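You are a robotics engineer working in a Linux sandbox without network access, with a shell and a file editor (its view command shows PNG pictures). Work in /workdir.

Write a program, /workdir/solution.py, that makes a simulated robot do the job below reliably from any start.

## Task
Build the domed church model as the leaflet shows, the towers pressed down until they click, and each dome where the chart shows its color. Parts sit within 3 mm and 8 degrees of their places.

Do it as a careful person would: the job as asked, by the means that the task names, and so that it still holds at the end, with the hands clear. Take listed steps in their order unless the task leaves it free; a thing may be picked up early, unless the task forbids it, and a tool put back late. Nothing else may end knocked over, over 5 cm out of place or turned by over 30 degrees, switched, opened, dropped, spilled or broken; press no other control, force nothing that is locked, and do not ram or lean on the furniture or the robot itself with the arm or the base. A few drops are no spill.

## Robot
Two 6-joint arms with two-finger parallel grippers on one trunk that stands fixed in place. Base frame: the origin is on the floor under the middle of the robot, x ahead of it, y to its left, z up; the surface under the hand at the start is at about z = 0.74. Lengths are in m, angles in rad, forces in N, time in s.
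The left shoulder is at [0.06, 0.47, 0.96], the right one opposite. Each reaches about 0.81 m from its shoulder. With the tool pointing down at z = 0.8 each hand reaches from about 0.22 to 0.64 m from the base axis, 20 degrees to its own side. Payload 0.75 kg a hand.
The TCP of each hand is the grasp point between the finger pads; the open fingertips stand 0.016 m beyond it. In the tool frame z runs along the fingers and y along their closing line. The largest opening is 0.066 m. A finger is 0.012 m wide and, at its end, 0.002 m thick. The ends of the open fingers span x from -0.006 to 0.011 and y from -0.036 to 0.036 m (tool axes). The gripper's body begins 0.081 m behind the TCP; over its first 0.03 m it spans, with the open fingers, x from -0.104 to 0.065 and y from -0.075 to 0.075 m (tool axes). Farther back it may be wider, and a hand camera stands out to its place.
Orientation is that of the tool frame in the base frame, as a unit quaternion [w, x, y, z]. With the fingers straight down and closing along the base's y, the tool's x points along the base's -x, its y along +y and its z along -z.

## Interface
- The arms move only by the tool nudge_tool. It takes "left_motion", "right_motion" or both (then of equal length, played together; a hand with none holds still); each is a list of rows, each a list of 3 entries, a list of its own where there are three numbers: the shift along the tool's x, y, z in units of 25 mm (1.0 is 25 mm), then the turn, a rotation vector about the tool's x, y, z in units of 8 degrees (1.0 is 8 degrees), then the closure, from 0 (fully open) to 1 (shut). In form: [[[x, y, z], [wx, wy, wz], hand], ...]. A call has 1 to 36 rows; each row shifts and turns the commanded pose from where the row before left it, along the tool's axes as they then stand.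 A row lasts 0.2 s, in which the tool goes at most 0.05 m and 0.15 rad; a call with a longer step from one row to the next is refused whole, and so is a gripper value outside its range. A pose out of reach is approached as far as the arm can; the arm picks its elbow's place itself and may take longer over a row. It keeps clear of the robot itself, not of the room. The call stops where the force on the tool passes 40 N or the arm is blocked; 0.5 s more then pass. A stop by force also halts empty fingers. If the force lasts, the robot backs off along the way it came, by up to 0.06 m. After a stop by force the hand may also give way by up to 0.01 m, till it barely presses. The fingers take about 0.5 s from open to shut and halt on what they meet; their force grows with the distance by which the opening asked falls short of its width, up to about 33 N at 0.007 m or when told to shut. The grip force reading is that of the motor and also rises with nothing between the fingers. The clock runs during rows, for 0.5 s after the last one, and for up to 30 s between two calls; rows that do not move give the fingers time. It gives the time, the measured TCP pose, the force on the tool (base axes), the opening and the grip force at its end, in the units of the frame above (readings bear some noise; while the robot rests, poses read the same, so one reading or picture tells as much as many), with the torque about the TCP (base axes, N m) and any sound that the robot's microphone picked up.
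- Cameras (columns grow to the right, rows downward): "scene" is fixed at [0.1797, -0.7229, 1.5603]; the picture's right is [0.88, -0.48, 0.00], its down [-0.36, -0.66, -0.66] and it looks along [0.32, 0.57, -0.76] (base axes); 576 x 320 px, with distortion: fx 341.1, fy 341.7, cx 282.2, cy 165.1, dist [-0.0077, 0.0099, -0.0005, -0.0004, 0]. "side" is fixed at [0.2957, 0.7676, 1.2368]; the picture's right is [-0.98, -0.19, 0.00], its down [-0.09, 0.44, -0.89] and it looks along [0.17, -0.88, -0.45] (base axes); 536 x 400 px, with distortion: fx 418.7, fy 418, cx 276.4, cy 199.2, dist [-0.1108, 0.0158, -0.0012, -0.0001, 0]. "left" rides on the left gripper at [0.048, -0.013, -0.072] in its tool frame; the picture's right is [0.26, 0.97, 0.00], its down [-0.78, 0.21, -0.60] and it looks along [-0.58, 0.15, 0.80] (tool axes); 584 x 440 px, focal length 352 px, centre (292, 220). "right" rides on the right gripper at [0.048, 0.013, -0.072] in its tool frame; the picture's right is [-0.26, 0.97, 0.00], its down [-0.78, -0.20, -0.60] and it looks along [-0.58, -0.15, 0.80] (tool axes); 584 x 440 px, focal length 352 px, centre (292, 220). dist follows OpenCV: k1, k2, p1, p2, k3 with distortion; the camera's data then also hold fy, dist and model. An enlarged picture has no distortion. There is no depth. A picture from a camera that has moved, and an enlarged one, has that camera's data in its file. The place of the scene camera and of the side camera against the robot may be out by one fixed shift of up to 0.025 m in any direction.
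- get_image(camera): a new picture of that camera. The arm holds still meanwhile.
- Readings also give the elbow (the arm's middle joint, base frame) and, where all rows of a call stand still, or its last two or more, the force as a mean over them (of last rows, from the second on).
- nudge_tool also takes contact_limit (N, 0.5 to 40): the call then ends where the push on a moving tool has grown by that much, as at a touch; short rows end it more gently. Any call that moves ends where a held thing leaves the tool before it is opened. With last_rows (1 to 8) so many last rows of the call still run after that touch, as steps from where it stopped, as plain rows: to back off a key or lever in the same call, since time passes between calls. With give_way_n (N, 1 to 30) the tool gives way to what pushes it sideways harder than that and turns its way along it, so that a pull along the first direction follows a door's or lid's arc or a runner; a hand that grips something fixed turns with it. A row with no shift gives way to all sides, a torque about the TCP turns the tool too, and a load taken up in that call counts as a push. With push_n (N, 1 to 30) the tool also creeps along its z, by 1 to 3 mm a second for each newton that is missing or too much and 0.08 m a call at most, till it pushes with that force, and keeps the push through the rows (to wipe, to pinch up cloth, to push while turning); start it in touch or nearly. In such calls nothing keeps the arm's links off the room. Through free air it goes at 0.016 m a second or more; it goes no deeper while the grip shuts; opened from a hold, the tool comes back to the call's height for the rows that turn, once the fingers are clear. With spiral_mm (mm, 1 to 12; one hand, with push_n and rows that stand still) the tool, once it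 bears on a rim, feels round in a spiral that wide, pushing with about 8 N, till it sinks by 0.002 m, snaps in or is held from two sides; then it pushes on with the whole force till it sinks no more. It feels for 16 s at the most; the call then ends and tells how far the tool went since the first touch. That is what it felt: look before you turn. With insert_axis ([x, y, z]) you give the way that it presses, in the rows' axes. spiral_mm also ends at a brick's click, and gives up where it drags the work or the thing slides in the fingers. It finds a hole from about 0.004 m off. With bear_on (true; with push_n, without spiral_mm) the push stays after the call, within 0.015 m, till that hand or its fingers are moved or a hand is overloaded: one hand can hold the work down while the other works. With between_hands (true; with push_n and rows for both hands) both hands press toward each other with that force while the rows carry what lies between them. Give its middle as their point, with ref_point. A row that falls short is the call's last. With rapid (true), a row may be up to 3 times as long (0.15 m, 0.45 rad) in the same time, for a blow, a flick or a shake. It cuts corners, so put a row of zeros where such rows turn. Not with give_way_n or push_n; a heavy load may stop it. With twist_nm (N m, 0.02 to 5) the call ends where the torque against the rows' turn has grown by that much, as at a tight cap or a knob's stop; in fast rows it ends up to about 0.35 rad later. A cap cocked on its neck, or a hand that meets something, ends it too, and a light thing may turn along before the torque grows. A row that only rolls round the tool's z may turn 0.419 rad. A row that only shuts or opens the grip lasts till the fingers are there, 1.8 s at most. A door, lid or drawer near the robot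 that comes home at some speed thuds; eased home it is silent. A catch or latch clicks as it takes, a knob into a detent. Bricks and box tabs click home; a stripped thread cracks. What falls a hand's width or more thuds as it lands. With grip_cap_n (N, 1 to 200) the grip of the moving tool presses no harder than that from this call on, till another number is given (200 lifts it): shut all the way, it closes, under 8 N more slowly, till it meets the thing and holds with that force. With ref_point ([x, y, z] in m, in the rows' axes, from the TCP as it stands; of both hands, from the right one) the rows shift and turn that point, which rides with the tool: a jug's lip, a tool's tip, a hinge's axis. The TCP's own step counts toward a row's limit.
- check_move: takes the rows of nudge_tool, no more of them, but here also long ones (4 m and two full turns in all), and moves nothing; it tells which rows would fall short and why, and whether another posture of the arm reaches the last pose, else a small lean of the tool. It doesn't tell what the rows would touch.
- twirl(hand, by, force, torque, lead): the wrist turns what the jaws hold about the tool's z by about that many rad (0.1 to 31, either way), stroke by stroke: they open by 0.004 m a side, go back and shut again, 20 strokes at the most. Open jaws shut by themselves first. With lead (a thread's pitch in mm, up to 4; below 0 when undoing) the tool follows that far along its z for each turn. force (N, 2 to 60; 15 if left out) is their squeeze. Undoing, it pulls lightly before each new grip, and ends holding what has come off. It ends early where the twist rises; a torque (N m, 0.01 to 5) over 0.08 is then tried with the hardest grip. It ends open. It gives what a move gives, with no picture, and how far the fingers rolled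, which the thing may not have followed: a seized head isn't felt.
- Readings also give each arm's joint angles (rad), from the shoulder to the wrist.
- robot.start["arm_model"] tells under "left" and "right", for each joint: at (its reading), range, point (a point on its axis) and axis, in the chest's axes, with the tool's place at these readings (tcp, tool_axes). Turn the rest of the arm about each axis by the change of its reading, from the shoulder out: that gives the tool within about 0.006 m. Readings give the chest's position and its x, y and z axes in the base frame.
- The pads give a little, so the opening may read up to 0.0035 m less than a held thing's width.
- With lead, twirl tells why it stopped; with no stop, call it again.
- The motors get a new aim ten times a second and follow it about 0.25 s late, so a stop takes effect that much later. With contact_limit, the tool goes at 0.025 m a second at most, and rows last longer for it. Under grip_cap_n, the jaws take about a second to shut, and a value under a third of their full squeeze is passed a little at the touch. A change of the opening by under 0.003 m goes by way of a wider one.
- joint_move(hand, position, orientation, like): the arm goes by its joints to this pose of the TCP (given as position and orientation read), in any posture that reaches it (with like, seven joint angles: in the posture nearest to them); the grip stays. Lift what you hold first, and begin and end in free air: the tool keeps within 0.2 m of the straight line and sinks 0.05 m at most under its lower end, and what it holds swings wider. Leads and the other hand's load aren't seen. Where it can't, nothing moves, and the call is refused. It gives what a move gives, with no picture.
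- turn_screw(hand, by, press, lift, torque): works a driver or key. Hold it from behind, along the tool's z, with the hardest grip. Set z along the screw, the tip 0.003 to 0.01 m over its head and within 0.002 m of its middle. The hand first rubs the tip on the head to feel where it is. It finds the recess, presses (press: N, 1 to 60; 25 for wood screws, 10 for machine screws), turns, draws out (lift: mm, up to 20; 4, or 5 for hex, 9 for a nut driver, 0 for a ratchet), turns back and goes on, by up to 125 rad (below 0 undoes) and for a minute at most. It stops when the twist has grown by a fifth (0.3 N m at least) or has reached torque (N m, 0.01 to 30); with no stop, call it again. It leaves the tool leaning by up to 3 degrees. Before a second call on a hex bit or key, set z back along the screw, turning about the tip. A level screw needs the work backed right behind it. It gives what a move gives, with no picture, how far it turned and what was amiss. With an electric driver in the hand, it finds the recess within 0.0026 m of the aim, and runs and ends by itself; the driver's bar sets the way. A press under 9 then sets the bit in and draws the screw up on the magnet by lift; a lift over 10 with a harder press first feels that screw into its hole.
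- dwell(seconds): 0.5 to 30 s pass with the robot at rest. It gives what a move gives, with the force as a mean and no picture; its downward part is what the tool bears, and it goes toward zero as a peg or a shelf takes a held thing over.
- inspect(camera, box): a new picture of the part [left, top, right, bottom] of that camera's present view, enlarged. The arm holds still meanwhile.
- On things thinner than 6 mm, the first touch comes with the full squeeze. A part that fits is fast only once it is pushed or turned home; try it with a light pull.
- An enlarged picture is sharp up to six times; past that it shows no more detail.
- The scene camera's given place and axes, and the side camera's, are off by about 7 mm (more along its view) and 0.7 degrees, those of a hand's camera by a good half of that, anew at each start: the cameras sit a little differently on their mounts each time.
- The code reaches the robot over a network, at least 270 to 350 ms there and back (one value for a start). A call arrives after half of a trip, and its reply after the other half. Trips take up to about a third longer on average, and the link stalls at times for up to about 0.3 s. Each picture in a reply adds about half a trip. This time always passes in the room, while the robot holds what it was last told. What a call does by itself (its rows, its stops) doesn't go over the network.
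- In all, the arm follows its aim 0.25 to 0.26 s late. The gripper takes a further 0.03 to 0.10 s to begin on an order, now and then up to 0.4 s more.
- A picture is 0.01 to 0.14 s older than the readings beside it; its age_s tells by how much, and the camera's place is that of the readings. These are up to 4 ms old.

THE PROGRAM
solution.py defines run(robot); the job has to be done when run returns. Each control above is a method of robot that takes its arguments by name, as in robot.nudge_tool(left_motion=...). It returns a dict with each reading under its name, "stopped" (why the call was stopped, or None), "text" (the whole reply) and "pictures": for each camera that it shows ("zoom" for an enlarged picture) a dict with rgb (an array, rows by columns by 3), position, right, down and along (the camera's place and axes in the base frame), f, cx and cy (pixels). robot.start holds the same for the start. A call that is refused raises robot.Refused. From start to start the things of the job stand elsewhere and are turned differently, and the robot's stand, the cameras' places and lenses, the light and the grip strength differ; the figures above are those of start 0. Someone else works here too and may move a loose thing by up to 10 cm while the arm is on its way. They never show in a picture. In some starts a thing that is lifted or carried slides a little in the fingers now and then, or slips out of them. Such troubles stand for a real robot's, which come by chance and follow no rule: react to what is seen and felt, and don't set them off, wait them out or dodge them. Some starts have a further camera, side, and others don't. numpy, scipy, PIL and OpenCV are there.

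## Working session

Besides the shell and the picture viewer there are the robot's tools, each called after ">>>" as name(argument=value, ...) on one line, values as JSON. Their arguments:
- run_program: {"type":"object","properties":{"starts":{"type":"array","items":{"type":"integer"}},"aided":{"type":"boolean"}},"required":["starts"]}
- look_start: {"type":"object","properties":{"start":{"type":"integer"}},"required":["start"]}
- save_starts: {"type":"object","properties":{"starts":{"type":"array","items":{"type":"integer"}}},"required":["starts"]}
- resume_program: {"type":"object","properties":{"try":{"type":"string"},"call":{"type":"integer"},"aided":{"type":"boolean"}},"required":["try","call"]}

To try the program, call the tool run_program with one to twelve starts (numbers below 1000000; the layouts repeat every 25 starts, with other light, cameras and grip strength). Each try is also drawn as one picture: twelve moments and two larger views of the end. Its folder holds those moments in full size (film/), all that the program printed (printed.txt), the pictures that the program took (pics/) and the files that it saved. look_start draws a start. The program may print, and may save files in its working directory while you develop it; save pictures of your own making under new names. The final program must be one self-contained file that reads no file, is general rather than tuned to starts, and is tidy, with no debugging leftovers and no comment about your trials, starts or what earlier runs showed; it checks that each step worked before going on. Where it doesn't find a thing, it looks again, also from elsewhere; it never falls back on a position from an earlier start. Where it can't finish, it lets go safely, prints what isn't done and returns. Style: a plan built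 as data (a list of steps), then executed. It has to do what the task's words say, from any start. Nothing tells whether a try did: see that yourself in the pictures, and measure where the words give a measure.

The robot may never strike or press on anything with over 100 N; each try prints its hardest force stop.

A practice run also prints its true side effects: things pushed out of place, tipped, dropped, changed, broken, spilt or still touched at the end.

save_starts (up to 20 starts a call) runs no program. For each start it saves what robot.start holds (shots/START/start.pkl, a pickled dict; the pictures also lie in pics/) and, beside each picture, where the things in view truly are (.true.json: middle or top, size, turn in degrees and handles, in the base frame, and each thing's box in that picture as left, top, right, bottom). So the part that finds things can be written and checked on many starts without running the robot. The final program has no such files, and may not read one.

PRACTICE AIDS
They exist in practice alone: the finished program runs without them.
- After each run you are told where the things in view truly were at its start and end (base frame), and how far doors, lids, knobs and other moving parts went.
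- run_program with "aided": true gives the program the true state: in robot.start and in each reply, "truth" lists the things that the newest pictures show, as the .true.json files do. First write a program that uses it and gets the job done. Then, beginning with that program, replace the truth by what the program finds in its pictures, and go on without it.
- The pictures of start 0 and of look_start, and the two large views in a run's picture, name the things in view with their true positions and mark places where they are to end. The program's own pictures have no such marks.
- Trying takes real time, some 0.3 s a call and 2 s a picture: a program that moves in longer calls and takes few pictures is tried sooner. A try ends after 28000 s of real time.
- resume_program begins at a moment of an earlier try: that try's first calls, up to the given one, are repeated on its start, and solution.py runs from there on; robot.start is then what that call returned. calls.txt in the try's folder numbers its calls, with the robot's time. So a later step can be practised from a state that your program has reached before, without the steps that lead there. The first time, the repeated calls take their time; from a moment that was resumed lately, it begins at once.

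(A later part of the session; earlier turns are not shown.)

```bash
cd /workdir && ls src dev runs && wc -l src/*.py && cat src/00_head.py src/10_solids.py src/20_shapes.py
```

```text
dev:
assign.pkl
base0.py
base_p.pkl
build.sh
cal_009_start0.pkl
cal_009_start5.pkl
cals.pkl
dome_p.pkl
finger_p.pkl
lib.py
lib2.py
mont.py
partobs.py
plot.py
scenes.pkl
see.py
shapes.py
t_g.py
t_h.py
t_h2.py
t_h3.py
t_k.py
t_p1.py
t_p2.py
t_reach.py
t_s1.py
t_s2.py
t_s3.py
t_shapes.py
t_shapes2.py
tower_p.pkl
trace.py
x1.py
x2.py
x3.py
x4.py
x5.py
x6.py
x7.py
x8.py
xarm.py

runs:
003_start0
004_start0
005_start0
006_start15
007_start0
008_start0
009_start0
009_start5
010_start0
011_start0
012_start0
012_start18
012_start5
013_start0
014_start0
015_start0
016_start0
017_start5
018_start0
018_start1
019_start15
019_start18
019_start2
019_start24
019_start4
019_start5
019_start7
019_start9
020_start1
020_start3
021_start1
021_start3

src:
00_head.py
10_solids.py
20_shapes.py
30_vision.py
40_kinematics.py
50_arm.py
60_survey.py
65_scene.py
70_moves.py
80_build.py
   97 src/00_head.py
   93 src/10_solids.py
   99 src/20_shapes.py
  207 src/30_vision.py
  175 src/40_kinematics.py
  164 src/50_arm.py
  176 src/60_survey.py
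   86 src/65_scene.py
  185 src/70_moves.py
  269 src/80_build.py
 1551 total
"""Builds the domed church model with two arms, guided by the hand cameras.

The parts are found and measured by drawing their known shapes into the camera's
view and moving the drawing until its edges lie on those of the picture.
"""
import functools
import itertools
from collections import namedtuple

import cv2
import numpy as np
from scipy.linalg import block_diag
from scipy.ndimage import maximum_filter1d, minimum_filter1d
from scipy.optimize import linear_sum_assignment
from scipy.spatial import ConvexHull
from scipy.spatial.transform import Rotation

cv2.setNumThreads(1)

MM = 0.001
DEG = np.pi / 180
UP = np.array([0.0, 0.0, 1.0])
TABLE_Z = 0.74
TABLE_RGB = np.array([180.0, 165.0, 140.0])

# Colours, relative to the table's
CREAM, DARK, BLACK = np.array([[1.27, 1.31, 1.35], [0.26, 0.26, 0.28], [0.2, 0.2, 0.22]])
RED, GREEN, GREY = np.array([[1.0, 0.4, 0.36], [0.43, 0.72, 0.68], [0.82, 0.88, 1.0]])
ORANGE, GOLD = np.array([[1.2, 0.68, 0.38], [1.0, 0.8, 0.3]])


# ---------------------------------------------------------------------------
# Poses (4 x 4 matrices)
# ---------------------------------------------------------------------------

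def rot(vector):
    return cv2.Rodrigues(np.array(vector, float))[0]


def rot_vector(matrix):
    return Rotation.from_matrix(matrix[:3, :3]).as_rotvec()


def pose(position=(0, 0, 0), rotation=None):
    result = np.eye(4)
    result[:3, 3] = position
    if rotation is not None:
        result[:3, :3] = rotation
    return result


def upright(position, yaw=0.0):
    return pose(position, rot(UP * yaw))


def inverse(frame):
    return pose(-frame[:3, :3].T @ frame[:3, 3], frame[:3, :3].T)


def carry(frame, points):
    return np.asarray(points) @ frame[:3, :3].T + frame[:3, 3]


def shifted(frame, offset):
    return pose(frame[:3, 3] + offset, frame[:3, :3])


def nudged(frame, twist):
    """The frame shifted by twist[:3] and turned about its origin by twist[3:]."""
    return pose(frame[:3, 3] + twist[:3], rot(twist[3:]) @ frame[:3, :3])


def twist_between(start, end):
    return np.r_[end[:3, 3] - start[:3, 3], rot_vector(end[:3, :3] @ start[:3, :3].T)]


def yaw_of(frame):
    return np.arctan2(frame[1, 0], frame[0, 0])


def tilt_of(frame):
    return np.arccos(np.clip(frame[2, 2], -1, 1))


def wrap(angle, period=2 * np.pi):
    return (angle + period / 2) % period - period / 2


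def unit(vector):
    return vector / max(np.linalg.norm(vector), 1e-12)


def spread(shift, turn):
    """Covariance of a twist from the standard deviations of its shift and turn."""
    return np.diag(np.r_[np.broadcast_to(shift, 3), np.broadcast_to(turn, 3)] ** 2.0)


# ---------------------------------------------------------------------------
# Solids that can be drawn by casting rays (sizes in mm)
# ---------------------------------------------------------------------------

class Block:
    """A convex solid: the hull of its corners."""

    def __init__(self, corners, paint):
        self.corners = np.array(corners, float)
        self.paint = paint
        planes = np.unique(ConvexHull(self.corners).equations.round(5), axis=0)
        self.normals, self.offsets = planes[:, :3].astype(np.float32), planes[:, 3]

    def hit(self, origin, rays):
        slope = self.normals @ rays.T.astype(np.float32)
        slope[slope == 0] = 1e-9
        reach = -(self.normals @ origin + self.offsets).astype(np.float32)[:, None] / slope
        entering = np.where(slope < 0, reach, -np.inf)
        depth = entering.max(0)
        met = np.flatnonzero((depth > 0) & (depth < np.where(slope > 0, reach, np.inf).min(0)))
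        return met, depth[met], self.normals[entering[:, met].argmax(0)]


class Turned:
    """A solid turned about an upright axis, from its outline of (z, radius) points."""

    def __init__(self, outline, paint, at=(0, 0)):
        z, radius = np.array(outline, float).T
        z, radius = np.r_[z[0] - 0.02, z, z[-1] + 0.02], np.r_[0, radius, 0]
        self.low, self.high = z[:-1, None], z[1:, None]
        self.slope = (np.diff(radius) / np.diff(z))[:, None]
        self.waist = radius[:-1, None] - self.slope * self.low
        self.at, self.paint = np.r_[at, 0.0], paint
        self.corners = self.at + np.vstack([ring(radius.max(), z[0]), ring(radius.max(), z[-1])])

    def hit(self, origin, rays):
        x, y, z = origin - self.at
        level = rays[:, 0] ** 2 + rays[:, 1] ** 2
        radius, growth = self.waist + self.slope * z, self.slope * rays[:, 2]
        a = level - growth ** 2
        b = x * rays[:, 0] + y * rays[:, 1] - radius * growth
        square = b * b - a * (x * x + y * y - radius ** 2)
        reach = (-b - np.sqrt(np.abs(square))) / np.where(a == 0, 1e-12, a)
        height = z + reach * rays[:, 2]
        reach[(square < 0) | (height < self.low) | (height > self.high) | (reach < 0)] = np.inf
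        depth = reach.min(0)
        met = np.flatnonzero(np.isfinite(depth))
        outward = np.array([x, y]) + depth[met, None] * rays[met, :2]
        outward /= np.linalg.norm(outward, axis=1, keepdims=True) + 1e-9
        normals = np.c_[outward, -self.slope[reach[:, met].argmin(0), 0]]
        return met, depth[met], normals / np.linalg.norm(normals, axis=1, keepdims=True)


def ring(apothem, z):
    """The corners of an octagon whose flats face along the axes."""
    angle = (np.arange(8) + 0.5) * np.pi / 4
    radius = apothem / np.cos(np.pi / 8)
    return np.c_[radius * np.cos(angle), radius * np.sin(angle), np.full(8, z)]


def octagon(levels, paint):
    return Block(np.vstack([ring(apothem, z) for z, apothem in levels]), paint)


def box(xs, ys, zs, paint):
    return Block(list(itertools.product(xs, ys, zs)), paint)


def peg(radius, foot, top, at=(0, 0)):
    return Turned([(foot, radius), (top - 0.9, radius), (top, radius - 0.8)], CREAM, at)


def across_flat(points):
    """How far points lie sideways from the middle of their eighth of the circle."""
    angle = wrap(np.arctan2(points[:, 1], points[:, 0]), np.pi / 4)
    return np.hypot(points[:, 0], points[:, 1]) * np.sin(angle)


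def wall(ground, trim, half_width, frame, windows, bands=(), across=across_flat):
    """A paint with framed, arched windows (sill, top) and bands (foot, top) of trim."""
    def paint(points):
        side, z = np.abs(across(points)), points[:, 2]
        colour = np.tile(ground, (len(points), 1))
        for foot, top in bands:
            colour[(z > foot) & (z < top)] = trim
        for sill, top in windows:
            outside = np.hypot(side, np.maximum(z - top + half_width, 0)) - half_width
            colour[(outside < frame) & (z > sill - frame * 0.6)] = trim
            colour[(outside < 0) & (z > sill)] = DARK
        return colour
    return paint


# ---------------------------------------------------------------------------
# The kit (sizes in mm; colours relative to the table's)
# ---------------------------------------------------------------------------

DECK_MIDDLE, DECK_TOP, PLAZA_TOP, PEG_PITCH = np.array([17.5, 8.5]), 34.0, 14.0, 70.0
TREE_SPOT = np.array([-104.5, -91.5])


def base_solids():
    """The base; its steps face -y."""
    x, y = DECK_MIDDLE

    def across(points):
        off = points[:, :2] - DECK_MIDDLE
        return wrap(np.where(np.abs(off[:, 0]) > np.abs(off[:, 1]), off[:, 1], off[:, 0]) + 7.92, 15.83)

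    solids = [box((-127.5, 127.5), (-116.5, 116.5), (0, PLAZA_TOP), GREY),
              box((x - 94.6, x + 94.6), (y - 94.6, y + 94.6), (PLAZA_TOP, 31.1),
                  wall(RED * 0.7, CREAM * 0.7, 2.9, 1.2, [(18, 28)], across=across)),
              box((x - 97, x + 97), (y - 97, y + 97), (31.1, DECK_TOP), GREEN),
              peg(3.25, PLAZA_TOP, PLAZA_TOP + 12, TREE_SPOT)]
    for step in range(4):
        solids.append(box((x - 26, x + 26), (y - 121.6 + 6.75 * step, y - 94.6),
                          (PLAZA_TOP, PLAZA_TOP + 4.3 * (step + 1)), CREAM * 0.95))
    for spot in itertools.product((-1, 0, 1), repeat=2):
        radius = (8.75, 6.25, 4.25)[np.abs(spot).sum()]
        solids.append(peg(radius, DECK_TOP, DECK_TOP + 12, DECK_MIDDLE + PEG_PITCH * np.array(spot)))
    return solids


def tower_solids(apothem, eaves, roof, peg_radius, paint, trim):
    solids = [octagon([(0, apothem), (eaves - 2.5, apothem)], paint),
              octagon([(eaves - 2.5, apothem + 0.8), (eaves, apothem + 0.8)], trim),
              octagon([(eaves, apothem), (roof, apothem * 0.73)], GREEN),
              peg(peg_radius, roof, roof + 9)]
    gable = np.array([(apothem - np.sin(t) - depth, 0.37 * apothem * np.cos(t), eaves + 6.2 * np.sin(t))
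                      for t in np.linspace(0, np.pi, 5) for depth in (0, 2)])
    return solids + [Block(gable @ rot(UP * side * np.pi / 4).T, trim) for side in range(8)]


def dome_solids(radius, height, drum, colour):
    shares = np.array([(0, 0.67), (0.08, 0.84), (0.18, 0.96), (0.3, 1), (0.42, 0.96), (0.54, 0.8),
                       (0.66, 0.56), (0.8, 0.28), (1, 0.04)])
    bulb = shares * (height - 23, radius) + (13.3, 0)
    finial = np.array([(-10, 0.9), (-8.7, 2.1), (-7.5, 2.45), (-6.3, 2.1), (-5, 1.1), (0, 0.5)])
    windows = wall(CREAM * 0.85, RED * 0.8, 0.145 * drum, 0.9, [(3.8, 10.2)], [(1.8, 2.8)])
    return [Turned([(0, drum), (13.3, drum)], windows), Turned(bulb, np.array(colour)),
            Turned(finial + (height, 0), GOLD)]


def spire_solids():
    def tent(points):
        rib = np.abs(across_flat(points)) > np.hypot(*points[:, :2].T) * np.sin(np.pi / 8) - 0.55
        return np.where(rib[:, None], CREAM * 0.95, RED * 0.9)

    return [octagon([(0, 14.3), (15.4, 14.3)], wall(CREAM * 0.9, RED, 2.6, 1.1, [(3.1, 10.5)], [(0.6, 1.7)])),
            octagon([(15.4, 14.3), (55.5, 7.2)], tent), octagon([(55.5, 7.9), (57.5, 7.9)], CREAM),
            peg(3.25, 57.5, 67)]


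def tree_solids():
    crown = [(9, 8), (12, 13.5), (16, 15.6), (21, 16.5), (27, 16.3), (33, 14.4), (38, 11), (42, 6.5), (44, 2)]
    return [Turned([(0, 11.6), (3, 11.6), (4, 6.3), (9, 6.3)], np.array([0.36, 0.29, 0.27])),
            Turned(crown, np.array([0.33, 0.52, 0.42]))]


def finger_solids(opening):
    """Both fingers in the tool's axes."""
    tip = [(x, y, 17.5) for x in (-2.1, 8.0) for y in (0.26, 1.9)]
    root = [(x, y, -60) for x in (-29.6, 23.7) for y in (7.9, 35.8)]
    corners = np.array(tip + root) + (0, opening / 2 / MM, 0)
    return [Block(corners * (1, side, 1), BLACK) for side in (-1, 1)]


# seat: where the next part rests; grip: height and width at which the fingers hold it
Kind = namedtuple("Kind", "solids radius height seat grip_height grip_width sided")

BASE = base_solids()
KINDS = {
    "short tower": Kind(tower_solids(14.3, 38, 46, 3.4, wall(CREAM * 0.95, RED, 2.2, 1.3, [(8, 27)], [(2.7, 4)]), RED),
                        16.3, 55, 46, 26, 28.6, True),
    "tall tower": Kind(tower_solids(17.1, 58.5, 67.5, 4.9, wall(RED, CREAM * 0.95, 2.7, 1.4, [(9, 24), (35.5, 50.5)],
                                                              [(3, 4.6), (31, 32.6)]), CREAM * 0.95),
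                       19.4, 76.5, 67.5, 44, 34.2, True),
    "central tower": Kind(tower_solids(20.3, 76, 85, 6.6, wall(ORANGE, CREAM * 0.95, 3.1, 1.6, [(8, 20), (31, 43), (54, 66)],
                                                             [(2.8, 4.8), (25.2, 27.2), (47.6, 49.6)]), CREAM * 0.95),
                          22.8, 94, 85, 62, 40.6, True),
    "tent spire": Kind(spire_solids(), 15.5, 67, 57.5, 10, 28.6, True),
    "tree": Kind(tree_solids(), 16.5, 44, None, 23, 32, False),
    "gold dome": Kind(dome_solids(11.4, 46, 7.4, GOLD), 11.5, 46, None, 20, 23, False),
}
for name, colour in (("pink", (1.25, 0.85, 1.05)), ("purple", (0.7, 0.5, 0.95)),
                     ("teal", (0.35, 0.85, 0.92)), ("yellow", (1.3, 1.1, 0.4))):
    KINDS[name + " dome"] = Kind(dome_solids(14.3, 52, 9.5, colour), 14.5, 52, None, 22, 29, False)
for name, colour in (("orange", (1.0, 0.68, 0.36)), ("blue", (0.5, 0.65, 1.1)),
                     ("green", (0.6, 0.82, 0.4)), ("red", (1.1, 0.6, 0.58))):
    KINDS[name + " dome"] = Kind(dome_solids(18.1, 60, 12, colour), 18, 60, None, 24, 36, False)
```

```bash
cd /workdir && cat src/30_vision.py src/40_kinematics.py
```

```text
# ---------------------------------------------------------------------------
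# Drawing things into a camera's view, and fitting them to its picture
# ---------------------------------------------------------------------------

Drawing = namedtuple("Drawing", "colour owner depth")
Edges = namedtuple("Edges", "points normals profiles owner")
Fit = namedtuple("Fit", "frame covariance score seen")

CHANNELS = np.array([[0.22, 0.26, 0.12], [0.7, -0.7, 0], [0.3, 0.3, -0.6]], np.float32)
PROFILE = 3


class Lens:
    """A pinhole camera; pixel centres have whole coordinates."""

    def __init__(self, f, cx, cy, width, height):
        self.f, self.centre, self.size = f, np.array([cx, cy]), np.array([width, height])

    def project(self, points):
        points = np.asarray(points)
        return points[..., :2] / np.maximum(points[..., 2:], 1e-4) * self.f + self.centre

    def rays(self, pixels):
        flat = (np.asarray(pixels, float) - self.centre) / self.f
        return np.concatenate([flat, np.ones(flat.shape[:-1] + (1,))], -1)

    def window(self, points, margin=0):
        """The part of the picture (low and high corner) that holds these points."""
        if points[:, 2].max() < 0.01:
            return np.zeros(2, int), np.zeros(2, int)
        pixels = self.project(points)
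        low = np.clip(np.floor(pixels.min(0)) - margin, 0, self.size)
        high = np.clip(np.ceil(pixels.max(0)) + 1 + margin, 0, self.size)
        return low.astype(int), high.astype(int)

    def cropped(self, low, high):
        return Lens(self.f, *(self.centre - low), *(high - low))

    def reduced(self, factor):
        return Lens(self.f / factor, *((self.centre + 0.5) / factor - 0.5), *(self.size // factor))


def draw(lens, things, up):
    """Draws (solids, frame) pairs, placed in the camera's axes, in front of the table."""
    width, height = lens.size
    colour = np.ones((height, width, 3), np.float32)
    owner = np.full((height, width), -1)
    depth = np.full((height, width), np.inf)
    all_rays = lens.rays(np.stack(np.meshgrid(np.arange(width), np.arange(height)), -1))
    for index, (solids, frame) in enumerate(things):
        origin, light = inverse(frame)[:3, 3] / MM, up @ frame[:3, :3]
        for solid in solids:
            low, high = lens.window(carry(frame, solid.corners * MM))
            if (high <= low).any():
                continue
            rays = all_rays[low[1]:high[1], low[0]:high[0]].reshape(-1, 3) @ frame[:3, :3]
            met, reach, normals = solid.hit(origin, rays)
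            rows, columns = np.divmod(met, high[0] - low[0])
            nearer = reach * MM < depth[rows + low[1], columns + low[0]]
            pixels = rows[nearer] + low[1], columns[nearer] + low[0]
            paint = solid.paint
            if callable(paint):
                paint = paint(origin + reach[nearer, None] * rays[met[nearer]])
            colour[pixels] = paint * (0.7 + 0.3 * normals[nearer] @ light)[:, None]
            owner[pixels], depth[pixels] = index, reach[nearer] * MM
    return Drawing(colour, owner, depth)


def features(colour, blur):
    return cv2.GaussianBlur(colour, (0, 0), blur) @ CHANNELS.T


def profiles(image, pixels, normals, reach):
    """The image's slope along lines across edges, `reach` pixels to either side."""
    steps = np.arange(-reach - 1, reach + 2)[None, :, None]
    where = (pixels[:, None] + steps * normals[:, None]).astype(np.float32)
    values = cv2.remap(image, where, None, cv2.INTER_LINEAR, borderMode=cv2.BORDER_REPLICATE)
    return values[:, 2:] - values[:, :-2]


def find_edges(lens, drawing, wanted, most=900):
    """Points on the drawn edges that belong to the wanted things."""
    image = features(drawing.colour, 1.0)
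    dx, dy = (cv2.Scharr(image, -1, *order) / 32 for order in ((1, 0), (0, 1)))
    xx, xy, yy = (cv2.GaussianBlur((a * b).sum(2), (0, 0), 0.8)
                  for a, b in ((dx, dx), (dx, dy), (dy, dy)))
    strength = np.sqrt((dx * dx + dy * dy).sum(2))
    straight = np.hypot(xx - yy, 2 * xy) > 0.7 * (xx + yy)
    rows, columns = np.nonzero((strength > 0.022) & straight)
    angle = 0.5 * np.arctan2(2 * xy[rows, columns], (xx - yy)[rows, columns])
    normals, pixels = np.c_[np.cos(angle), np.sin(angle)], np.c_[columns, rows]
    keep = ((pixels >= 3) & (pixels < lens.size - 3)).all(1)
    normals, pixels = normals[keep], pixels[keep]

    def beside(values, step):
        x, y = np.rint(pixels + step * normals).astype(int).T
        return values[y, x]

    depths = np.array([beside(drawing.depth, step) for step in (0, -1.4, 1.4)])
    owners = np.array([beside(drawing.owner, step) for step in (0, -1.4, 1.4)])
    front = np.where(depths[0] < depths.min(0) * 1.03, 0, depths.argmin(0)), np.arange(len(pixels))
    ridge = beside(strength, 0) >= np.maximum(beside(strength, -1), beside(strength, 1))
    keep = np.flatnonzero(ridge & np.isin(owners[front], wanted))
    if len(keep) > most:
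        keep = np.random.default_rng(0).choice(keep, most, replace=False)
    if len(keep) < 8:
        return None
    points = lens.rays(pixels[keep]) * depths[front][keep, None]
    shapes = profiles(image, pixels[keep], normals[keep], PROFILE)
    return Edges(points, normals[keep], shapes, owners[front][keep])


def match_edges(lens, image, edges, reach):
    """For each edge, the three likeliest shifts across it, with their likeness."""
    pixels = lens.project(edges.points)
    seen = profiles(image, pixels, edges.normals, PROFILE + reach + 1)
    seen = np.lib.stride_tricks.sliding_window_view(seen, 2 * PROFILE + 1, axis=1)
    product = np.einsum("nkcs,nsc->nk", seen, edges.profiles)
    own, other = (edges.profiles ** 2).sum((1, 2))[:, None], (seen ** 2).sum((2, 3))
    likeness = product / np.sqrt(own * (other + 0.08 * own))
    before, middle, after = likeness[:, :-2], likeness[:, 1:-1], likeness[:, 2:]
    peaks = np.where((middle >= before) & (middle > after), middle, 0)
    best = np.argsort(-peaks, axis=1)[:, :3]
    before, middle, after = (np.take_along_axis(product[:, k:], best, 1) for k in range(3))
    fraction = np.clip(0.5 * (after - before) / np.maximum(2 * middle - before - after, 1e-6), -1, 1)
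    return best - reach + fraction, np.take_along_axis(peaks, best, 1)


def edge_jacobian(lens, edges, pivot):
    """How far each edge moves across itself under a twist about the pivot."""
    points, normals = edges.points, edges.normals
    pull = np.c_[normals, -(normals * points[:, :2]).sum(1) / points[:, 2]] * lens.f / points[:, 2:]
    return np.c_[pull, np.cross(points - pivot, pull)]


def settle_edges(jacobian, shifts, likeness, noise, information, expected, reach):
    """The twist that lays most edges on a match, by ever narrower weighting."""
    twist, trust = np.zeros(len(expected)), np.clip((likeness - 0.45) / 0.45, 0, 1) ** 2
    for width in np.r_[np.geomspace(reach * 0.7, 0.9, 7), 0.9, 0.9]:
        closeness = trust * np.exp(-0.5 * ((shifts - (jacobian @ twist)[:, None]) / width) ** 2)
        share = closeness / (closeness.sum(1, keepdims=True) + 0.3)
        weight = jacobian.T / noise ** 2
        total = (weight * share.sum(1)) @ jacobian + information
        twist = np.linalg.solve(total, weight @ (share * shifts).sum(1) + information @ expected)
    return twist, total, closeness.max(1)


class View:
    """A picture, coloured so that the table is white, with the camera's supposed pose."""

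    def __init__(self, colour, lens, frame, foreground=()):
        self.colour, self.lens, self.frame = colour, lens, frame
        self.foreground = list(foreground)
        self.levels, self.hidden = {}, None

    def sample(self, image, points):
        """The image's values at a grid of points in the room, and which points are in sight."""
        if self.hidden is None:
            fingers = np.uint8(draw(self.lens.reduced(4), self.foreground, UP).owner >= 0)
            self.hidden = cv2.resize(cv2.dilate(fingers, np.ones((3, 3))), tuple(self.lens.size))
        pixels = self.lens.project(carry(inverse(self.frame), points)).astype(np.float32)
        hidden = cv2.remap(self.hidden, pixels, None, cv2.INTER_NEAREST, borderValue=1)
        return cv2.remap(image, pixels, None, cv2.INTER_LINEAR), hidden == 0

    def level(self, factor):
        if factor not in self.levels:
            lens = self.lens.reduced(factor)
            width, height = lens.size * factor
            small = cv2.resize(self.colour[:height, :width], tuple(lens.size),
                               interpolation=cv2.INTER_AREA)
            self.levels[factor] = lens, features(small, 0.8)
        return self.levels[factor]

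    def sketch(self, factor, movers, others, margin):
        """Draws the things (in the camera's axes) around the movers; gives lens, corner, drawing."""
        lens = self.level(factor)[0]
        corners = np.vstack([carry(frame, solid.corners * MM)
                             for solids, frame in movers for solid in solids])
        low, high = lens.window(corners, margin)
        if (high - low < 2 * margin).any():
            return None
        lens = lens.cropped(low, high)
        return lens, low, draw(lens, movers + others + self.foreground, self.frame[2, :3])

    def fit(self, group, frame, covariance, others=(), levels=(4, 2, 1), reach=6, start=None):
        """Fits the pose of a rigid group of things; all is in the camera's axes."""
        prior, information = frame, np.linalg.inv(covariance)
        frame = prior if start is None else start
        result = Fit(frame, covariance, 0.0, 0)
        for factor in levels:
            movers = [(solids, frame @ place) for solids, place in group]
            sketch = self.sketch(factor, movers, list(others), 8)
            edges = sketch and find_edges(sketch[0], sketch[2], range(len(group)))
            if not edges:
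                continue
            lens, image = self.level(factor)
            shifts, likeness = match_edges(lens, image, edges, reach)
            noise = np.hypot(0.4, 0.2 * MM * lens.f / edges.points[:, 2])
            twist, total, matched = settle_edges(
                edge_jacobian(lens, edges, frame[:3, 3]), shifts, likeness,
                noise * np.sqrt(max(1, len(noise) / 60)), information,
                twist_between(frame, prior), reach)
            frame = nudged(frame, twist)
            result = Fit(frame, np.linalg.inv(total), matched.mean(), len(matched))
        return result


# ---------------------------------------------------------------------------
# The arms' geometry, and what the pictures tell about their hidden errors
# ---------------------------------------------------------------------------

HANDS = ("left", "right")
SIDE = {"left": 1, "right": -1}
SHOULDER = {hand: np.array([0.06, 0.47 * SIDE[hand], 0.96]) for hand in HANDS}
UPPER_ARM = np.array([0.05955, 0.0, 0.3])
FOREARM, WRIST_TO_TCP = 0.3, 0.1997
JOINT_AXES = np.array([[0, 0, 1], [0, 1, 0], [0, 1, 0], [0, 0, 1], [0, 1, 0], [0, 0, 1]], float)
JOINT_LOW = np.array([-3.0, -1.7, 0.42, -2.9, 0.12, -2.95])
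JOINT_HIGH = np.array([3.0, 1.16, 2.85, 2.9, 2.1, 2.95])
FINGERS_DOWN = np.diag([-1.0, 1.0, -1.0])


def forward(hand, joints):
    """The tool's pose, and each joint's axis and a point on it."""
    rotation, point, axes, points = np.eye(3), SHOULDER[hand], [], []
    links = (None, UPPER_ARM, UP * FOREARM, None, None, UP * WRIST_TO_TCP)
    for axis, angle, link in zip(JOINT_AXES, joints, links):
        axes.append(rotation @ axis)
        points.append(point)
        rotation = rotation @ rot(axis * angle)
        if link is not None:
            point = point + rotation @ link
    return pose(point, rotation), np.array(axes), np.array(points)


def joints_for(hand, tools):
    """The joint angles (elbow up) for tool poses; not numbers beyond the arm's length."""
    x, y, z = (tools[..., :3, 3] - tools[..., :3, 2] * WRIST_TO_TCP - SHOULDER[hand]).T
    upper, crook = np.linalg.norm(UPPER_ARM), np.arctan2(UPPER_ARM[0], UPPER_ARM[2])
    cosine = (x * x + y * y + z * z - upper ** 2 - FOREARM ** 2) / (2 * upper * FOREARM)
    bend, waist = np.arccos(np.where(np.abs(cosine) < 1, cosine, np.nan)), np.arctan2(y, x)
    rise = np.arctan2(np.hypot(x, y), z) - np.arctan2(FOREARM * np.sin(bend), upper + FOREARM * cosine)
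    axes = np.stack([arm_direction(waist, rise + bend + np.pi / 2),
                     arm_direction(waist + np.pi / 2, 0 * waist + np.pi / 2),
                     arm_direction(waist, rise + bend)], -2)
    rest = axes @ tools[..., :3, :3]
    return np.stack([waist, rise - crook, bend + crook, np.arctan2(rest[..., 1, 2], rest[..., 0, 2]),
                     np.arccos(np.clip(rest[..., 2, 2], -1, 1)),
                     np.arctan2(rest[..., 2, 1], -rest[..., 2, 0])], -1)


def arm_direction(waist, pitch):
    return np.stack([np.cos(waist) * np.sin(pitch), np.sin(waist) * np.sin(pitch), np.cos(pitch)], -1)


def leeway(joints):
    """How far the joints are from their limits (rad); negative out of reach."""
    return np.nan_to_num(np.minimum(joints - JOINT_LOW, JOINT_HIGH - joints), nan=-1).min(-1)


def read_joints(reply, hand):
    signs = np.array([-SIDE[hand], 1, 1, -SIDE[hand], 1, -SIDE[hand]])
    return np.delete(reply[hand + "_joint angles"], 2) * signs


def read_tool(reply, hand):
    w, x, y, z = reply[hand + "_orientation"]
    return pose(reply[hand + "_position"], Rotation.from_quat([x, y, z, w]).as_matrix())


def read_camera(picture):
    axes = np.array([picture["right"], picture["down"], picture["along"]]).T
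    return pose(picture["position"], Rotation.from_matrix(axes).as_matrix())


def lever(offset):
    """Takes a twist about one point to the same twist about a point `offset` away."""
    result = np.eye(6)
    result[:3, 3:] = np.cross(offset, np.eye(3))
    return result


def turned_axes(rotation):
    return np.kron(np.eye(2), rotation)


Sighting = namedtuple("Sighting", "hand joints fit stand")


class Calibration:
    """Each arm's joint offsets, camera mount and footing, fitted to sightings of things.

    The things stand upright on the table; their poses (stands) are fitted along.
    """

    def __init__(self, start):
        self.mount = {hand: inverse(read_tool(start, hand)) @ read_camera(start["pictures"][hand])
                      for hand in HANDS}
        self.jaws = {hand: np.eye(4) for hand in HANDS}
        self.mount_prior = {hand: (self.mount[hand], spread(5 * MM, 0.5 * DEG)) for hand in HANDS}
        self.offsets = {hand: np.zeros(6) for hand in HANDS}
        self.footing = {hand: pose(SHOULDER[hand]) for hand in HANDS}
        self.sightings, self.stands = [], []
        self.covariance = None

    def root(self, hand):
        return self.footing[hand] @ pose(-SHOULDER[hand])

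    def true_tool(self, hand, joints):
        return self.root(hand) @ forward(hand, joints + self.offsets[hand])[0] @ self.jaws[hand]

    def camera(self, hand, joints):
        return self.true_tool(hand, joints) @ self.mount[hand]

    def jacobian(self, hand, joints):
        """The tool's twist for each joint's turn."""
        tool, axes, points = forward(hand, joints + self.offsets[hand])
        return np.c_[np.cross(axes, tool[:3, 3] - points), axes].T

    def joints_for(self, hand, tools):
        """The joint readings at which the tool truly has these poses."""
        tools = inverse(self.root(hand)) @ tools @ inverse(self.jaws[hand])
        return joints_for(hand, tools) - self.offsets[hand]

    def add(self, stand, fits):
        """Takes in one thing's (view, fit) pairs."""
        for view, fit in fits:
            spin = wrap(yaw_of(stand) - yaw_of(view.frame @ fit.frame))
            if len(self.stands):
                axis = fit.frame[:3, 2]
                fit = fit._replace(frame=fit.frame @ upright(np.zeros(3), spin),
                                   covariance=fit.covariance + np.outer(*[np.r_[0, 0, 0, axis]] * 2))
            self.sightings.append(Sighting(view.hand, view.joints, fit, len(self.stands)))
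        self.stands.append(stand)

    def linearised(self, sighting):
        """A sighting's misfit, and how the unknowns change it."""
        hand, stand = sighting.hand, self.stands[sighting.stand]
        tool = self.true_tool(hand, sighting.joints)
        camera, spot = tool @ self.mount[hand], stand[:3, 3]
        _, axes, points = forward(hand, sighting.joints + self.offsets[hand])
        rows = np.zeros((6, 6 + len(self.stands), 6))
        first = 3 * HANDS.index(hand)
        rows[:, first] = -np.c_[np.cross(axes, spot - points), axes].T
        rows[:, first + 1] = -lever(spot - camera[:3, 3]) @ turned_axes(tool[:3, :3])
        rows[:, first + 2] = -lever(spot - SHOULDER[hand])
        rows[:, 6 + sighting.stand] = np.eye(6)
        misfit = twist_between(inverse(camera) @ stand, sighting.fit.frame)
        return misfit, turned_axes(camera[:3, :3].T) @ rows.reshape(6, -1)

    def priors(self):
        """(covariance, pull) for each block of six unknowns."""
        for hand in HANDS:
            mount, covariance = self.mount_prior[hand]
            yield np.diag([0.025, 0.012, 0.012, 0.04, 0.04, 0.03]) ** 2, -self.offsets[hand]
            yield covariance, twist_between(self.mount[hand], mount)
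            yield (spread(2 * MM, [0.004, 0.004, 0.0001]),
                   twist_between(self.footing[hand], pose(SHOULDER[hand])))
        for stand in self.stands:
            level = upright(np.r_[stand[:2, 3], TABLE_Z], yaw_of(stand))
            yield spread([1, 1, 0.2 * MM], [0.0005, 0.0005, 1]), twist_between(stand, level)

    def solve(self, rounds=3):
        for _ in range(rounds):
            blocks = [(np.linalg.inv(covariance), pull) for covariance, pull in self.priors()]
            total = block_diag(*[information for information, _ in blocks])
            pull = np.concatenate([information @ pull for information, pull in blocks])
            for sighting in self.sightings:
                misfit, rows = self.linearised(sighting)
                weight = np.linalg.inv(sighting.fit.covariance + spread(0.3 * MM, 0.08 * DEG))
                weight /= np.sqrt(1 + misfit @ weight @ misfit / 12)
                total += rows.T @ weight @ rows
                pull += rows.T @ weight @ misfit
            self.covariance = np.linalg.inv(total)
            steps = (self.covariance @ pull).reshape(-1, 6)
            for hand, (offsets, mount, footing) in zip(HANDS, steps[:6].reshape(2, 3, 6)):
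                self.offsets[hand] = self.offsets[hand] + offsets
                self.mount[hand] = nudged(self.mount[hand], mount)
                self.footing[hand] = nudged(self.footing[hand], footing)
            self.stands = [nudged(stand, step) for stand, step in zip(self.stands, steps[6:])]
```

```bash
cd /workdir && cat src/50_arm.py src/60_survey.py
```

```text
# ---------------------------------------------------------------------------
# Moving an arm and looking through its camera
# ---------------------------------------------------------------------------

FULL_OPENING = 0.066
SLACK = np.array([2.0, 14.0, 7.0, 4.0, 5.0, 3.0]) * 0.001  # half of each joint's dead band (rad)
STIFFNESS = np.array([70.0, 480.0, 240.0, 90.0, 90.0, 90.0])  # N m / rad


class Trouble(Exception):
    """A step has not gone as planned."""


def pointing(heading, lean):
    """The fingers down, then leaning towards the heading; the camera is on the near side."""
    return rot(UP * heading) @ rot([0, -lean, 0]) @ FINGERS_DOWN


def azimuth(hand, point):
    return np.arctan2(*(point - SHOULDER[hand])[1::-1])


def eased(joints, step):
    """Points along a chain of joint vectors, at most `step` apart, slow at both ends."""
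    joints = np.array(joints)
    gaps = np.abs(np.diff(joints, axis=0)) * (1, 1, 0.7, 0.4, 0.5, 0.3)
    along = np.r_[0, np.cumsum(np.linalg.norm(gaps, axis=1))]
    count = int(1.5 * along[-1] / step) + 1
    share = np.arange(1, count + 1) / count
    return np.array([np.interp(along[-1] * share ** 2 * (3 - 2 * share), along, angles)
                     for angles in joints.T]).T


def table_colour(rgb, lens, frame, expected, widths):
    """The commonest colour near the expected one, where the table should be."""
    pixels = np.stack(np.meshgrid(*(np.arange(0, size, 4) for size in lens.size)), -1)
    rays = lens.rays(pixels) @ frame[:3, :3].T
    spots = frame[:3, 3] + rays * (TABLE_Z - frame[2, 3]) / np.minimum(rays[..., 2:], -1e-3)
    colours = rgb[::4, ::4][(np.abs(spots[..., :2] - (0.48, -0.05)) < (0.2, 0.6)).all(-1)] + 1.0
    colours = colours[colours[:, 1] > 0.55 * expected[1]]
    tints, tint = np.log(colours[:, ::2] / colours[:, 1:2]), np.log(expected[::2] / expected[1])
    for width in widths:
        alike = np.abs(tints - tint).max(1) < width
        if alike.sum() < 300:
            return expected
        tint = np.median(tints[alike], 0)
    return np.median(colours[alike], 0)


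def lens_of(picture):
    height, width = picture["rgb"].shape[:2]
    return Lens(picture["f"], picture["cx"] - 0.5, picture["cy"] - 0.5, width, height)


class Arm:
    """One arm. Poses are those of the jaws in the room, as far as the calibration knows."""

    def __init__(self, robot, hand, calibration):
        self.robot, self.hand, self.calibration = robot, hand, calibration
        self.reply, self.closure, self.heard = robot.start, 0.0, ""
        picture = robot.start["pictures"][hand]
        self.white = table_colour(picture["rgb"], lens_of(picture), read_camera(picture),
                                  TABLE_RGB, (0.12, 0.07, 0.04, 0.03))
        self.take_aim_from_reading()

    def take_aim_from_reading(self):
        self.aim = read_tool(self.reply, self.hand)
        self.lead = np.array([0, 0.7, 0, 0, 0, 0]) * SLACK

    def joints(self):
        return joints_for(self.hand, read_tool(self.reply, self.hand))

    def tool(self):
        return self.calibration.true_tool(self.hand, self.joints())

    def opening(self):
        return self.reply[self.hand + "_width"]

    def joints_for(self, tool):
        joints = self.calibration.joints_for(self.hand, tool)
        if leeway(joints) < -0.06:
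            raise Trouble("a pose is out of the arm's reach")
        return joints

    def rows_to(self, aim):
        twist = twist_between(self.aim, aim)
        count = int(max(np.linalg.norm(twist[:3]) / 0.048, np.linalg.norm(twist[3:]) / 0.145)) + 1
        for _ in range(count):
            shift, turn = twist.reshape(2, 3) @ self.aim[:3, :3] / count
            yield [(shift / 0.025).tolist(), (turn / (8 * DEG)).tolist(), self.closure]
            self.aim = nudged(self.aim, twist / count)

    def play(self, rows, rest, **options):
        rows = rows + [[[0, 0, 0], [0, 0, 0], self.closure]] * rest
        for first in range(0, len(rows), 36):
            self.reply = self.robot.nudge_tool(**{self.hand + "_motion": rows[first:first + 36]}, **options)
            self.heard += str(self.reply.get("heard", ""))
            if self.reply["stopped"]:
                self.take_aim_from_reading()
                raise Trouble(self.reply["stopped"])

    def turn_joints(self, steps, rest=1):
        """Turns the joints by these steps, leading each by its dead band."""
        rows, aim = [], joints_for(self.hand, self.aim)
        for step in steps:
            lead = np.clip(self.lead + 4 * step, -SLACK, SLACK)
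            aim = np.clip(aim + step + lead - self.lead, JOINT_LOW - 0.06, JOINT_HIGH + 0.03)
            self.lead = lead
            rows += self.rows_to(forward(self.hand, aim)[0])
        self.play(rows, rest)

    def follow(self, path, step=0.07):
        """Goes through a chain of joint vectors."""
        here = self.joints()
        self.turn_joints(np.diff([here, *eased([here, *path], step)], axis=0), rest=2)

    def slide(self, target, step=0.02):
        """Goes straight to the pose."""
        here = self.tool()
        twist = twist_between(here, target)
        count = int(np.linalg.norm(twist[:3]) / 0.01) + 1
        self.follow([self.joints_for(nudged(here, twist * (k + 1) / count)) for k in range(count)], step)

    def creep(self, target):
        """A short step up or down, which also takes out most of the error sideways."""
        here = self.tool()
        level = shifted(target, UP * (here[2, 3] - target[2, 3]))
        jacobian = self.calibration.jacobian(self.hand, self.joints())
        weight = jacobian.T / np.array([0.3 * MM, 0.3 * MM, 0.6 * MM, 0.5 * DEG, 0.5 * DEG, 0.7 * DEG]) ** 2
        damping = np.diag(np.array([0.03, 0.008, 0.008, 0.015, 0.02, 0.03]) ** -2.0)
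        fix = np.linalg.solve(weight @ jacobian + damping, weight @ twist_between(here, level))
        count = int(abs(here[2, 3] - target[2, 3]) / 0.002) + 2
        self.turn_joints([(self.joints_for(target) - self.joints_for(level) + 0.8 * fix) / count] * count)

    def trail(self):
        """How far the joints' aims lie from their readings."""
        return joints_for(self.hand, self.aim) - self.joints(), self.lead

    def press(self, force):
        """Bears down on what the hand touches with so many newtons more."""
        self.turn_joints([-force * self.calibration.jacobian(self.hand, self.joints())[2] / STIFFNESS / 3] * 3, 2)

    def relax(self, trail):
        """Takes the load off again: the aims trail as they did in free air."""
        aim, (gap, self.lead) = joints_for(self.hand, self.aim), trail
        path = np.linspace(aim, self.joints() + gap, 4)[1:]
        self.play([row for joints in path for row in self.rows_to(forward(self.hand, joints)[0])], 1)

    def set_opening(self, opening, rest=4):
        self.closure = float(np.clip(1 - opening / FULL_OPENING, 0, 1))
        self.play([], rest)

    def view_of(self, picture):
        mount, lens = self.calibration.mount[self.hand], lens_of(picture)
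        white = table_colour(picture["rgb"], lens, self.tool() @ mount, self.white, (0.03,))
        fingers = finger_solids(self.opening()), inverse(mount)
        view = View((picture["rgb"] / white).astype(np.float32), lens, self.tool() @ mount, [fingers])
        view.hand, view.joints, view.bare = self.hand, self.joints(), bare_table(view)
        return view

    def look(self):
        return self.view_of(self.robot.get_image(camera=self.hand)["pictures"][self.hand])


# ---------------------------------------------------------------------------
# Finding the base, and calibrating the arms on it
# ---------------------------------------------------------------------------

CELL = 0.004
MAP_XS, MAP_YS = np.arange(0.1, 1.0, CELL), np.arange(-0.85, 0.75, CELL)
ALONE = np.eye(4)


def map_points(z):
    x, y = np.meshgrid(MAP_XS, MAP_YS, indexing="ij")
    return np.stack([x, y, np.full_like(x, z)], -1)


def fit_in_room(view, group, frame, covariance, others=(), **options):
    """View.fit for a pose, its covariance and the other things given in the room's axes."""
    camera = inverse(view.frame)
    axes = turned_axes(camera[:3, :3])
    return view.fit(group, camera @ frame, axes @ covariance @ axes.T,
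                    [(solids, camera @ place) for solids, place in others], **options)


def find_jaws(views, covariance):
    """The fingers' pose in the camera's axes; they alone stay put from view to view."""
    steady = np.percentile([view.colour for view in views], 80, axis=0).astype(np.float32)
    solids, frame = views[0].foreground[0]
    covariance = lever(frame[:3, 3]) @ covariance @ lever(frame[:3, 3]).T
    return View(steady, views[0].lens, views[0].frame).fit(
        [(solids, ALONE)], frame, covariance, levels=(8, 8, 4, 2, 1, 1))


def find_deck(view):
    """How well, and where, the base's green deck shows in the view, up to quarter turns."""
    colour, seen = view.sample(view.colour, map_points(TABLE_Z + DECK_TOP * MM)[25:190, 80:330])
    red, green, blue = np.moveaxis(colour, -1, 0)
    deck = (red < 0.74 * green) & (blue < 1.15 * green) & (blue > 0.75 * green)
    votes = np.float32(seen * (2 * deck - 1))
    offsets = np.stack(np.meshgrid(*[np.arange(-42, 43) * CELL] * 2, indexing="ij"), -1)
    best = 0, None
    for yaw in np.arange(0, 90, 5) * DEG:
        size = np.abs(offsets @ rot(UP * yaw)[:2, :2]).max(-1)
        inside, around = size < 0.094, (size > 0.1) & (size < 0.12)
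        match = cv2.filter2D(votes, -1, (inside / inside.sum() - around / around.sum()) / 2,
                             borderType=cv2.BORDER_CONSTANT)
        i, j = np.unravel_index(match.argmax(), match.shape)
        if match[i, j] > best[0]:
            best = match[i, j], upright([MAP_XS[25 + i], MAP_YS[80 + j], TABLE_Z], yaw)
    return best


def base_under(deck, yaw):
    return upright(deck[:3, 3], yaw) @ pose(np.r_[-DECK_MIDDLE * MM, 0])


def bare_table(view):
    """1 where the picture shows the empty table, also in shadow."""
    red, green, blue = np.moveaxis(cv2.GaussianBlur(view.colour, (0, 0), 1.0) + 0.01, -1, 0)
    bare = (np.abs(red / green - 1) < 0.06) & (np.abs(blue / green - 0.985) < 0.065) & (green > 0.5)
    return np.float32(cv2.morphologyEx(np.uint8(bare), cv2.MORPH_OPEN, np.ones((3, 3))))


def occupancy(views, heights):
    """The share of the views that see something other than the table through each cell."""
    shares = []
    for z in heights:
        points = map_points(TABLE_Z + z)
        samples = [view.sample(view.bare, points) for view in views]
        shares.append(sum((1 - bare) * seen for bare, seen in samples)
                      / (sum(seen * 1.0 for _, seen in samples) + 0.3))
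    return np.float32(np.mean(shares, 0))


def over_base(base, points, margin):
    return (np.abs(carry(inverse(base), points)[..., :2]) < np.array([127.5, 116.5]) * MM + margin).all(-1)


def small_things(views, base):
    """The spots on the table at which something of a part's size stands."""
    filled = occupancy(views, (0.014, 0.022, 0.03))
    bulk = cv2.morphologyEx(filled, cv2.MORPH_OPEN, np.ones((15, 15)))
    bumps = cv2.GaussianBlur(filled - bulk, (0, 0), 2.2)
    points = map_points(TABLE_Z)
    peaks = ((bumps == cv2.dilate(bumps, np.ones((11, 11)))) & (bumps > 0.25)
             & (cv2.GaussianBlur(filled, (0, 0), 1) > 0.62)
             & ~over_base(base, points, 0.012) & (np.abs(points[..., 0] - 0.5) < 0.28))
    return points[peaks]


def in_sight(view, spot, height):
    return view.sample(view.bare, spot + np.array([[[0, 0, 0], [0, 0, height]]]))[1].all()


def unlikeness(view, kind, frame):
    """How much of the kind's look the picture fails to show at this pose: 0 is a perfect match."""
    factor = 2 if (inverse(view.frame) @ frame)[2, 3] > 0.2 else 4
    sketch = view.sketch(factor, [(kind.solids, inverse(view.frame) @ frame)], [], 6)
    if sketch is None:
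        return 1.0
    lens, low, drawing = sketch
    seen = view.level(factor)[1][low[1]:low[1] + lens.size[1], low[0]:low[0] + lens.size[0]]
    seen, drawn = cv2.GaussianBlur(seen, (0, 0), 0.9), features(drawing.colour, 1.2)
    near = cv2.dilate(np.uint8(drawing.owner == 0), np.ones((5, 5))) * (drawing.owner < 1)
    mask = near[2:-2, 2:-2, None] * np.float32([0.6, 1, 1])
    misfit = cv2.matchTemplate(seen, drawn[2:-2, 2:-2], cv2.TM_SQDIFF, mask=mask).min()
    return misfit / (((drawn - CHANNELS.sum(1))[2:-2, 2:-2] * mask) ** 2).sum()


def table_limits(views, base):
    """The x of the table's near edge and, for each y of the map, the x at which an easel begins."""
    points, filled = map_points(TABLE_Z), occupancy(views, (0.002,)) > 0.55
    edge = MAP_XS[(filled[:, np.abs(MAP_YS) < 0.35].mean(1) > 0.5) & (MAP_XS < 0.3)].max(initial=0.22)
    filled = np.uint8(filled & ~over_base(base, points, 0.008))
    bulky = cv2.morphologyEx(filled, cv2.MORPH_OPEN, np.ones((16, 16))) > 0
    next_table = maximum_filter1d(filled[(MAP_XS > 0.33) & (MAP_XS < 0.6)].mean(0) > 0.85, 13)
    foot = np.where(bulky & ~next_table & (points[..., 0] > 0.6), points[..., 0], 1.0).min(0)
    return edge, maximum_filter1d(minimum_filter1d(foot, 27), 21)


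def find_base(views):
    """Fits of the base, as (view, fit) pairs, in the views that show its deck."""
    decks = sorted(((*find_deck(view), view) for view in views), key=lambda deck: -deck[0])
    decks = [(deck, view) for match, deck, view in decks if match > 0.55]
    turns = []
    for quarter in range(4):
        fits = []
        for deck, view in decks:
            yaw = yaw_of(decks[0][0]) + quarter * np.pi / 2
            guess = base_under(deck, yaw + wrap(yaw_of(deck) - yaw, np.pi / 2))
            fits.append((view, fit_in_room(view, [(BASE, ALONE)], guess, spread(15 * MM, 3 * DEG),
                                           levels=(4, 4, 2, 1))))
        turns.append(fits)
    best = max(turns, key=lambda fits: sum(fit.score for _, fit in fits))
    return [(view, fit) for view, fit in best if fit.score > 0.35]


def on_table(frame):
    return upright(np.r_[frame[:2, 3], TABLE_Z], yaw_of(frame))


def fit_standing(view, kind, frame, others=(), doubt=5 * MM):
    """Fits a part that stands near this pose, turned any way."""
    levels = (4, 2, 1) if (inverse(view.frame) @ frame)[2, 3] < 0.22 else (2, 2, 1)
    covariance = spread([doubt, doubt, 2 * MM], [0.6 * DEG, 0.6 * DEG, 10 * DEG])
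    return max((fit_in_room(view, [(kind.solids, ALONE)], frame @ upright(np.zeros(3), turn * DEG),
                            covariance, others, levels=levels)
                for turn in ((0, 15, -15) if kind.sided else (0,))), key=lambda fit: fit.score)


def nearest_views(views, spot, count=5):
    views = [view for view in views if in_sight(view, spot, 0.06)]
    return sorted(views, key=lambda view: np.linalg.norm(view.frame[:3, 3] - spot))[:count]


def find_parts(views, spots, names):
    """Gives each of the named parts the spot that looks most like it; also the spots left over."""
    costs = np.ones((len(names), len(spots) + len(names)))
    costs[:, len(spots):] = 0.5
    for column, spot in enumerate(spots):
        near = nearest_views(views, spot)
        looks = {name: np.median([unlikeness(view, KINDS[name], pose(spot)) for view in near] or 1)
                 for name in set(names)}
        costs[:, column] = [looks[name] for name in names]
    columns = linear_sum_assignment(np.log(costs))[1]
    return ([(name, spots[column]) for name, column in zip(names, columns) if column < len(spots)],
            [spot for column, spot in enumerate(spots) if column not in columns])


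def measure_part(views, name, spot):
    """A standing part's pose, and its (view, fit) pairs."""
    fits = [(view, fit_standing(view, KINDS[name], pose(spot))) for view in nearest_views(views, spot)]
    fits = [(view, fit) for view, fit in fits if fit.score > 0.25]
    if not fits:
        return pose(spot), []
    frames = [on_table(view.frame @ fit.frame) for view, fit in fits]
    yaw = np.angle(sum(fit.score ** 2 * np.exp(8j * yaw_of(frame)) for (_, fit), frame in zip(fits, frames))) / 8
    return upright(np.median([frame[:3, 3] for frame in frames], 0), yaw), fits
```

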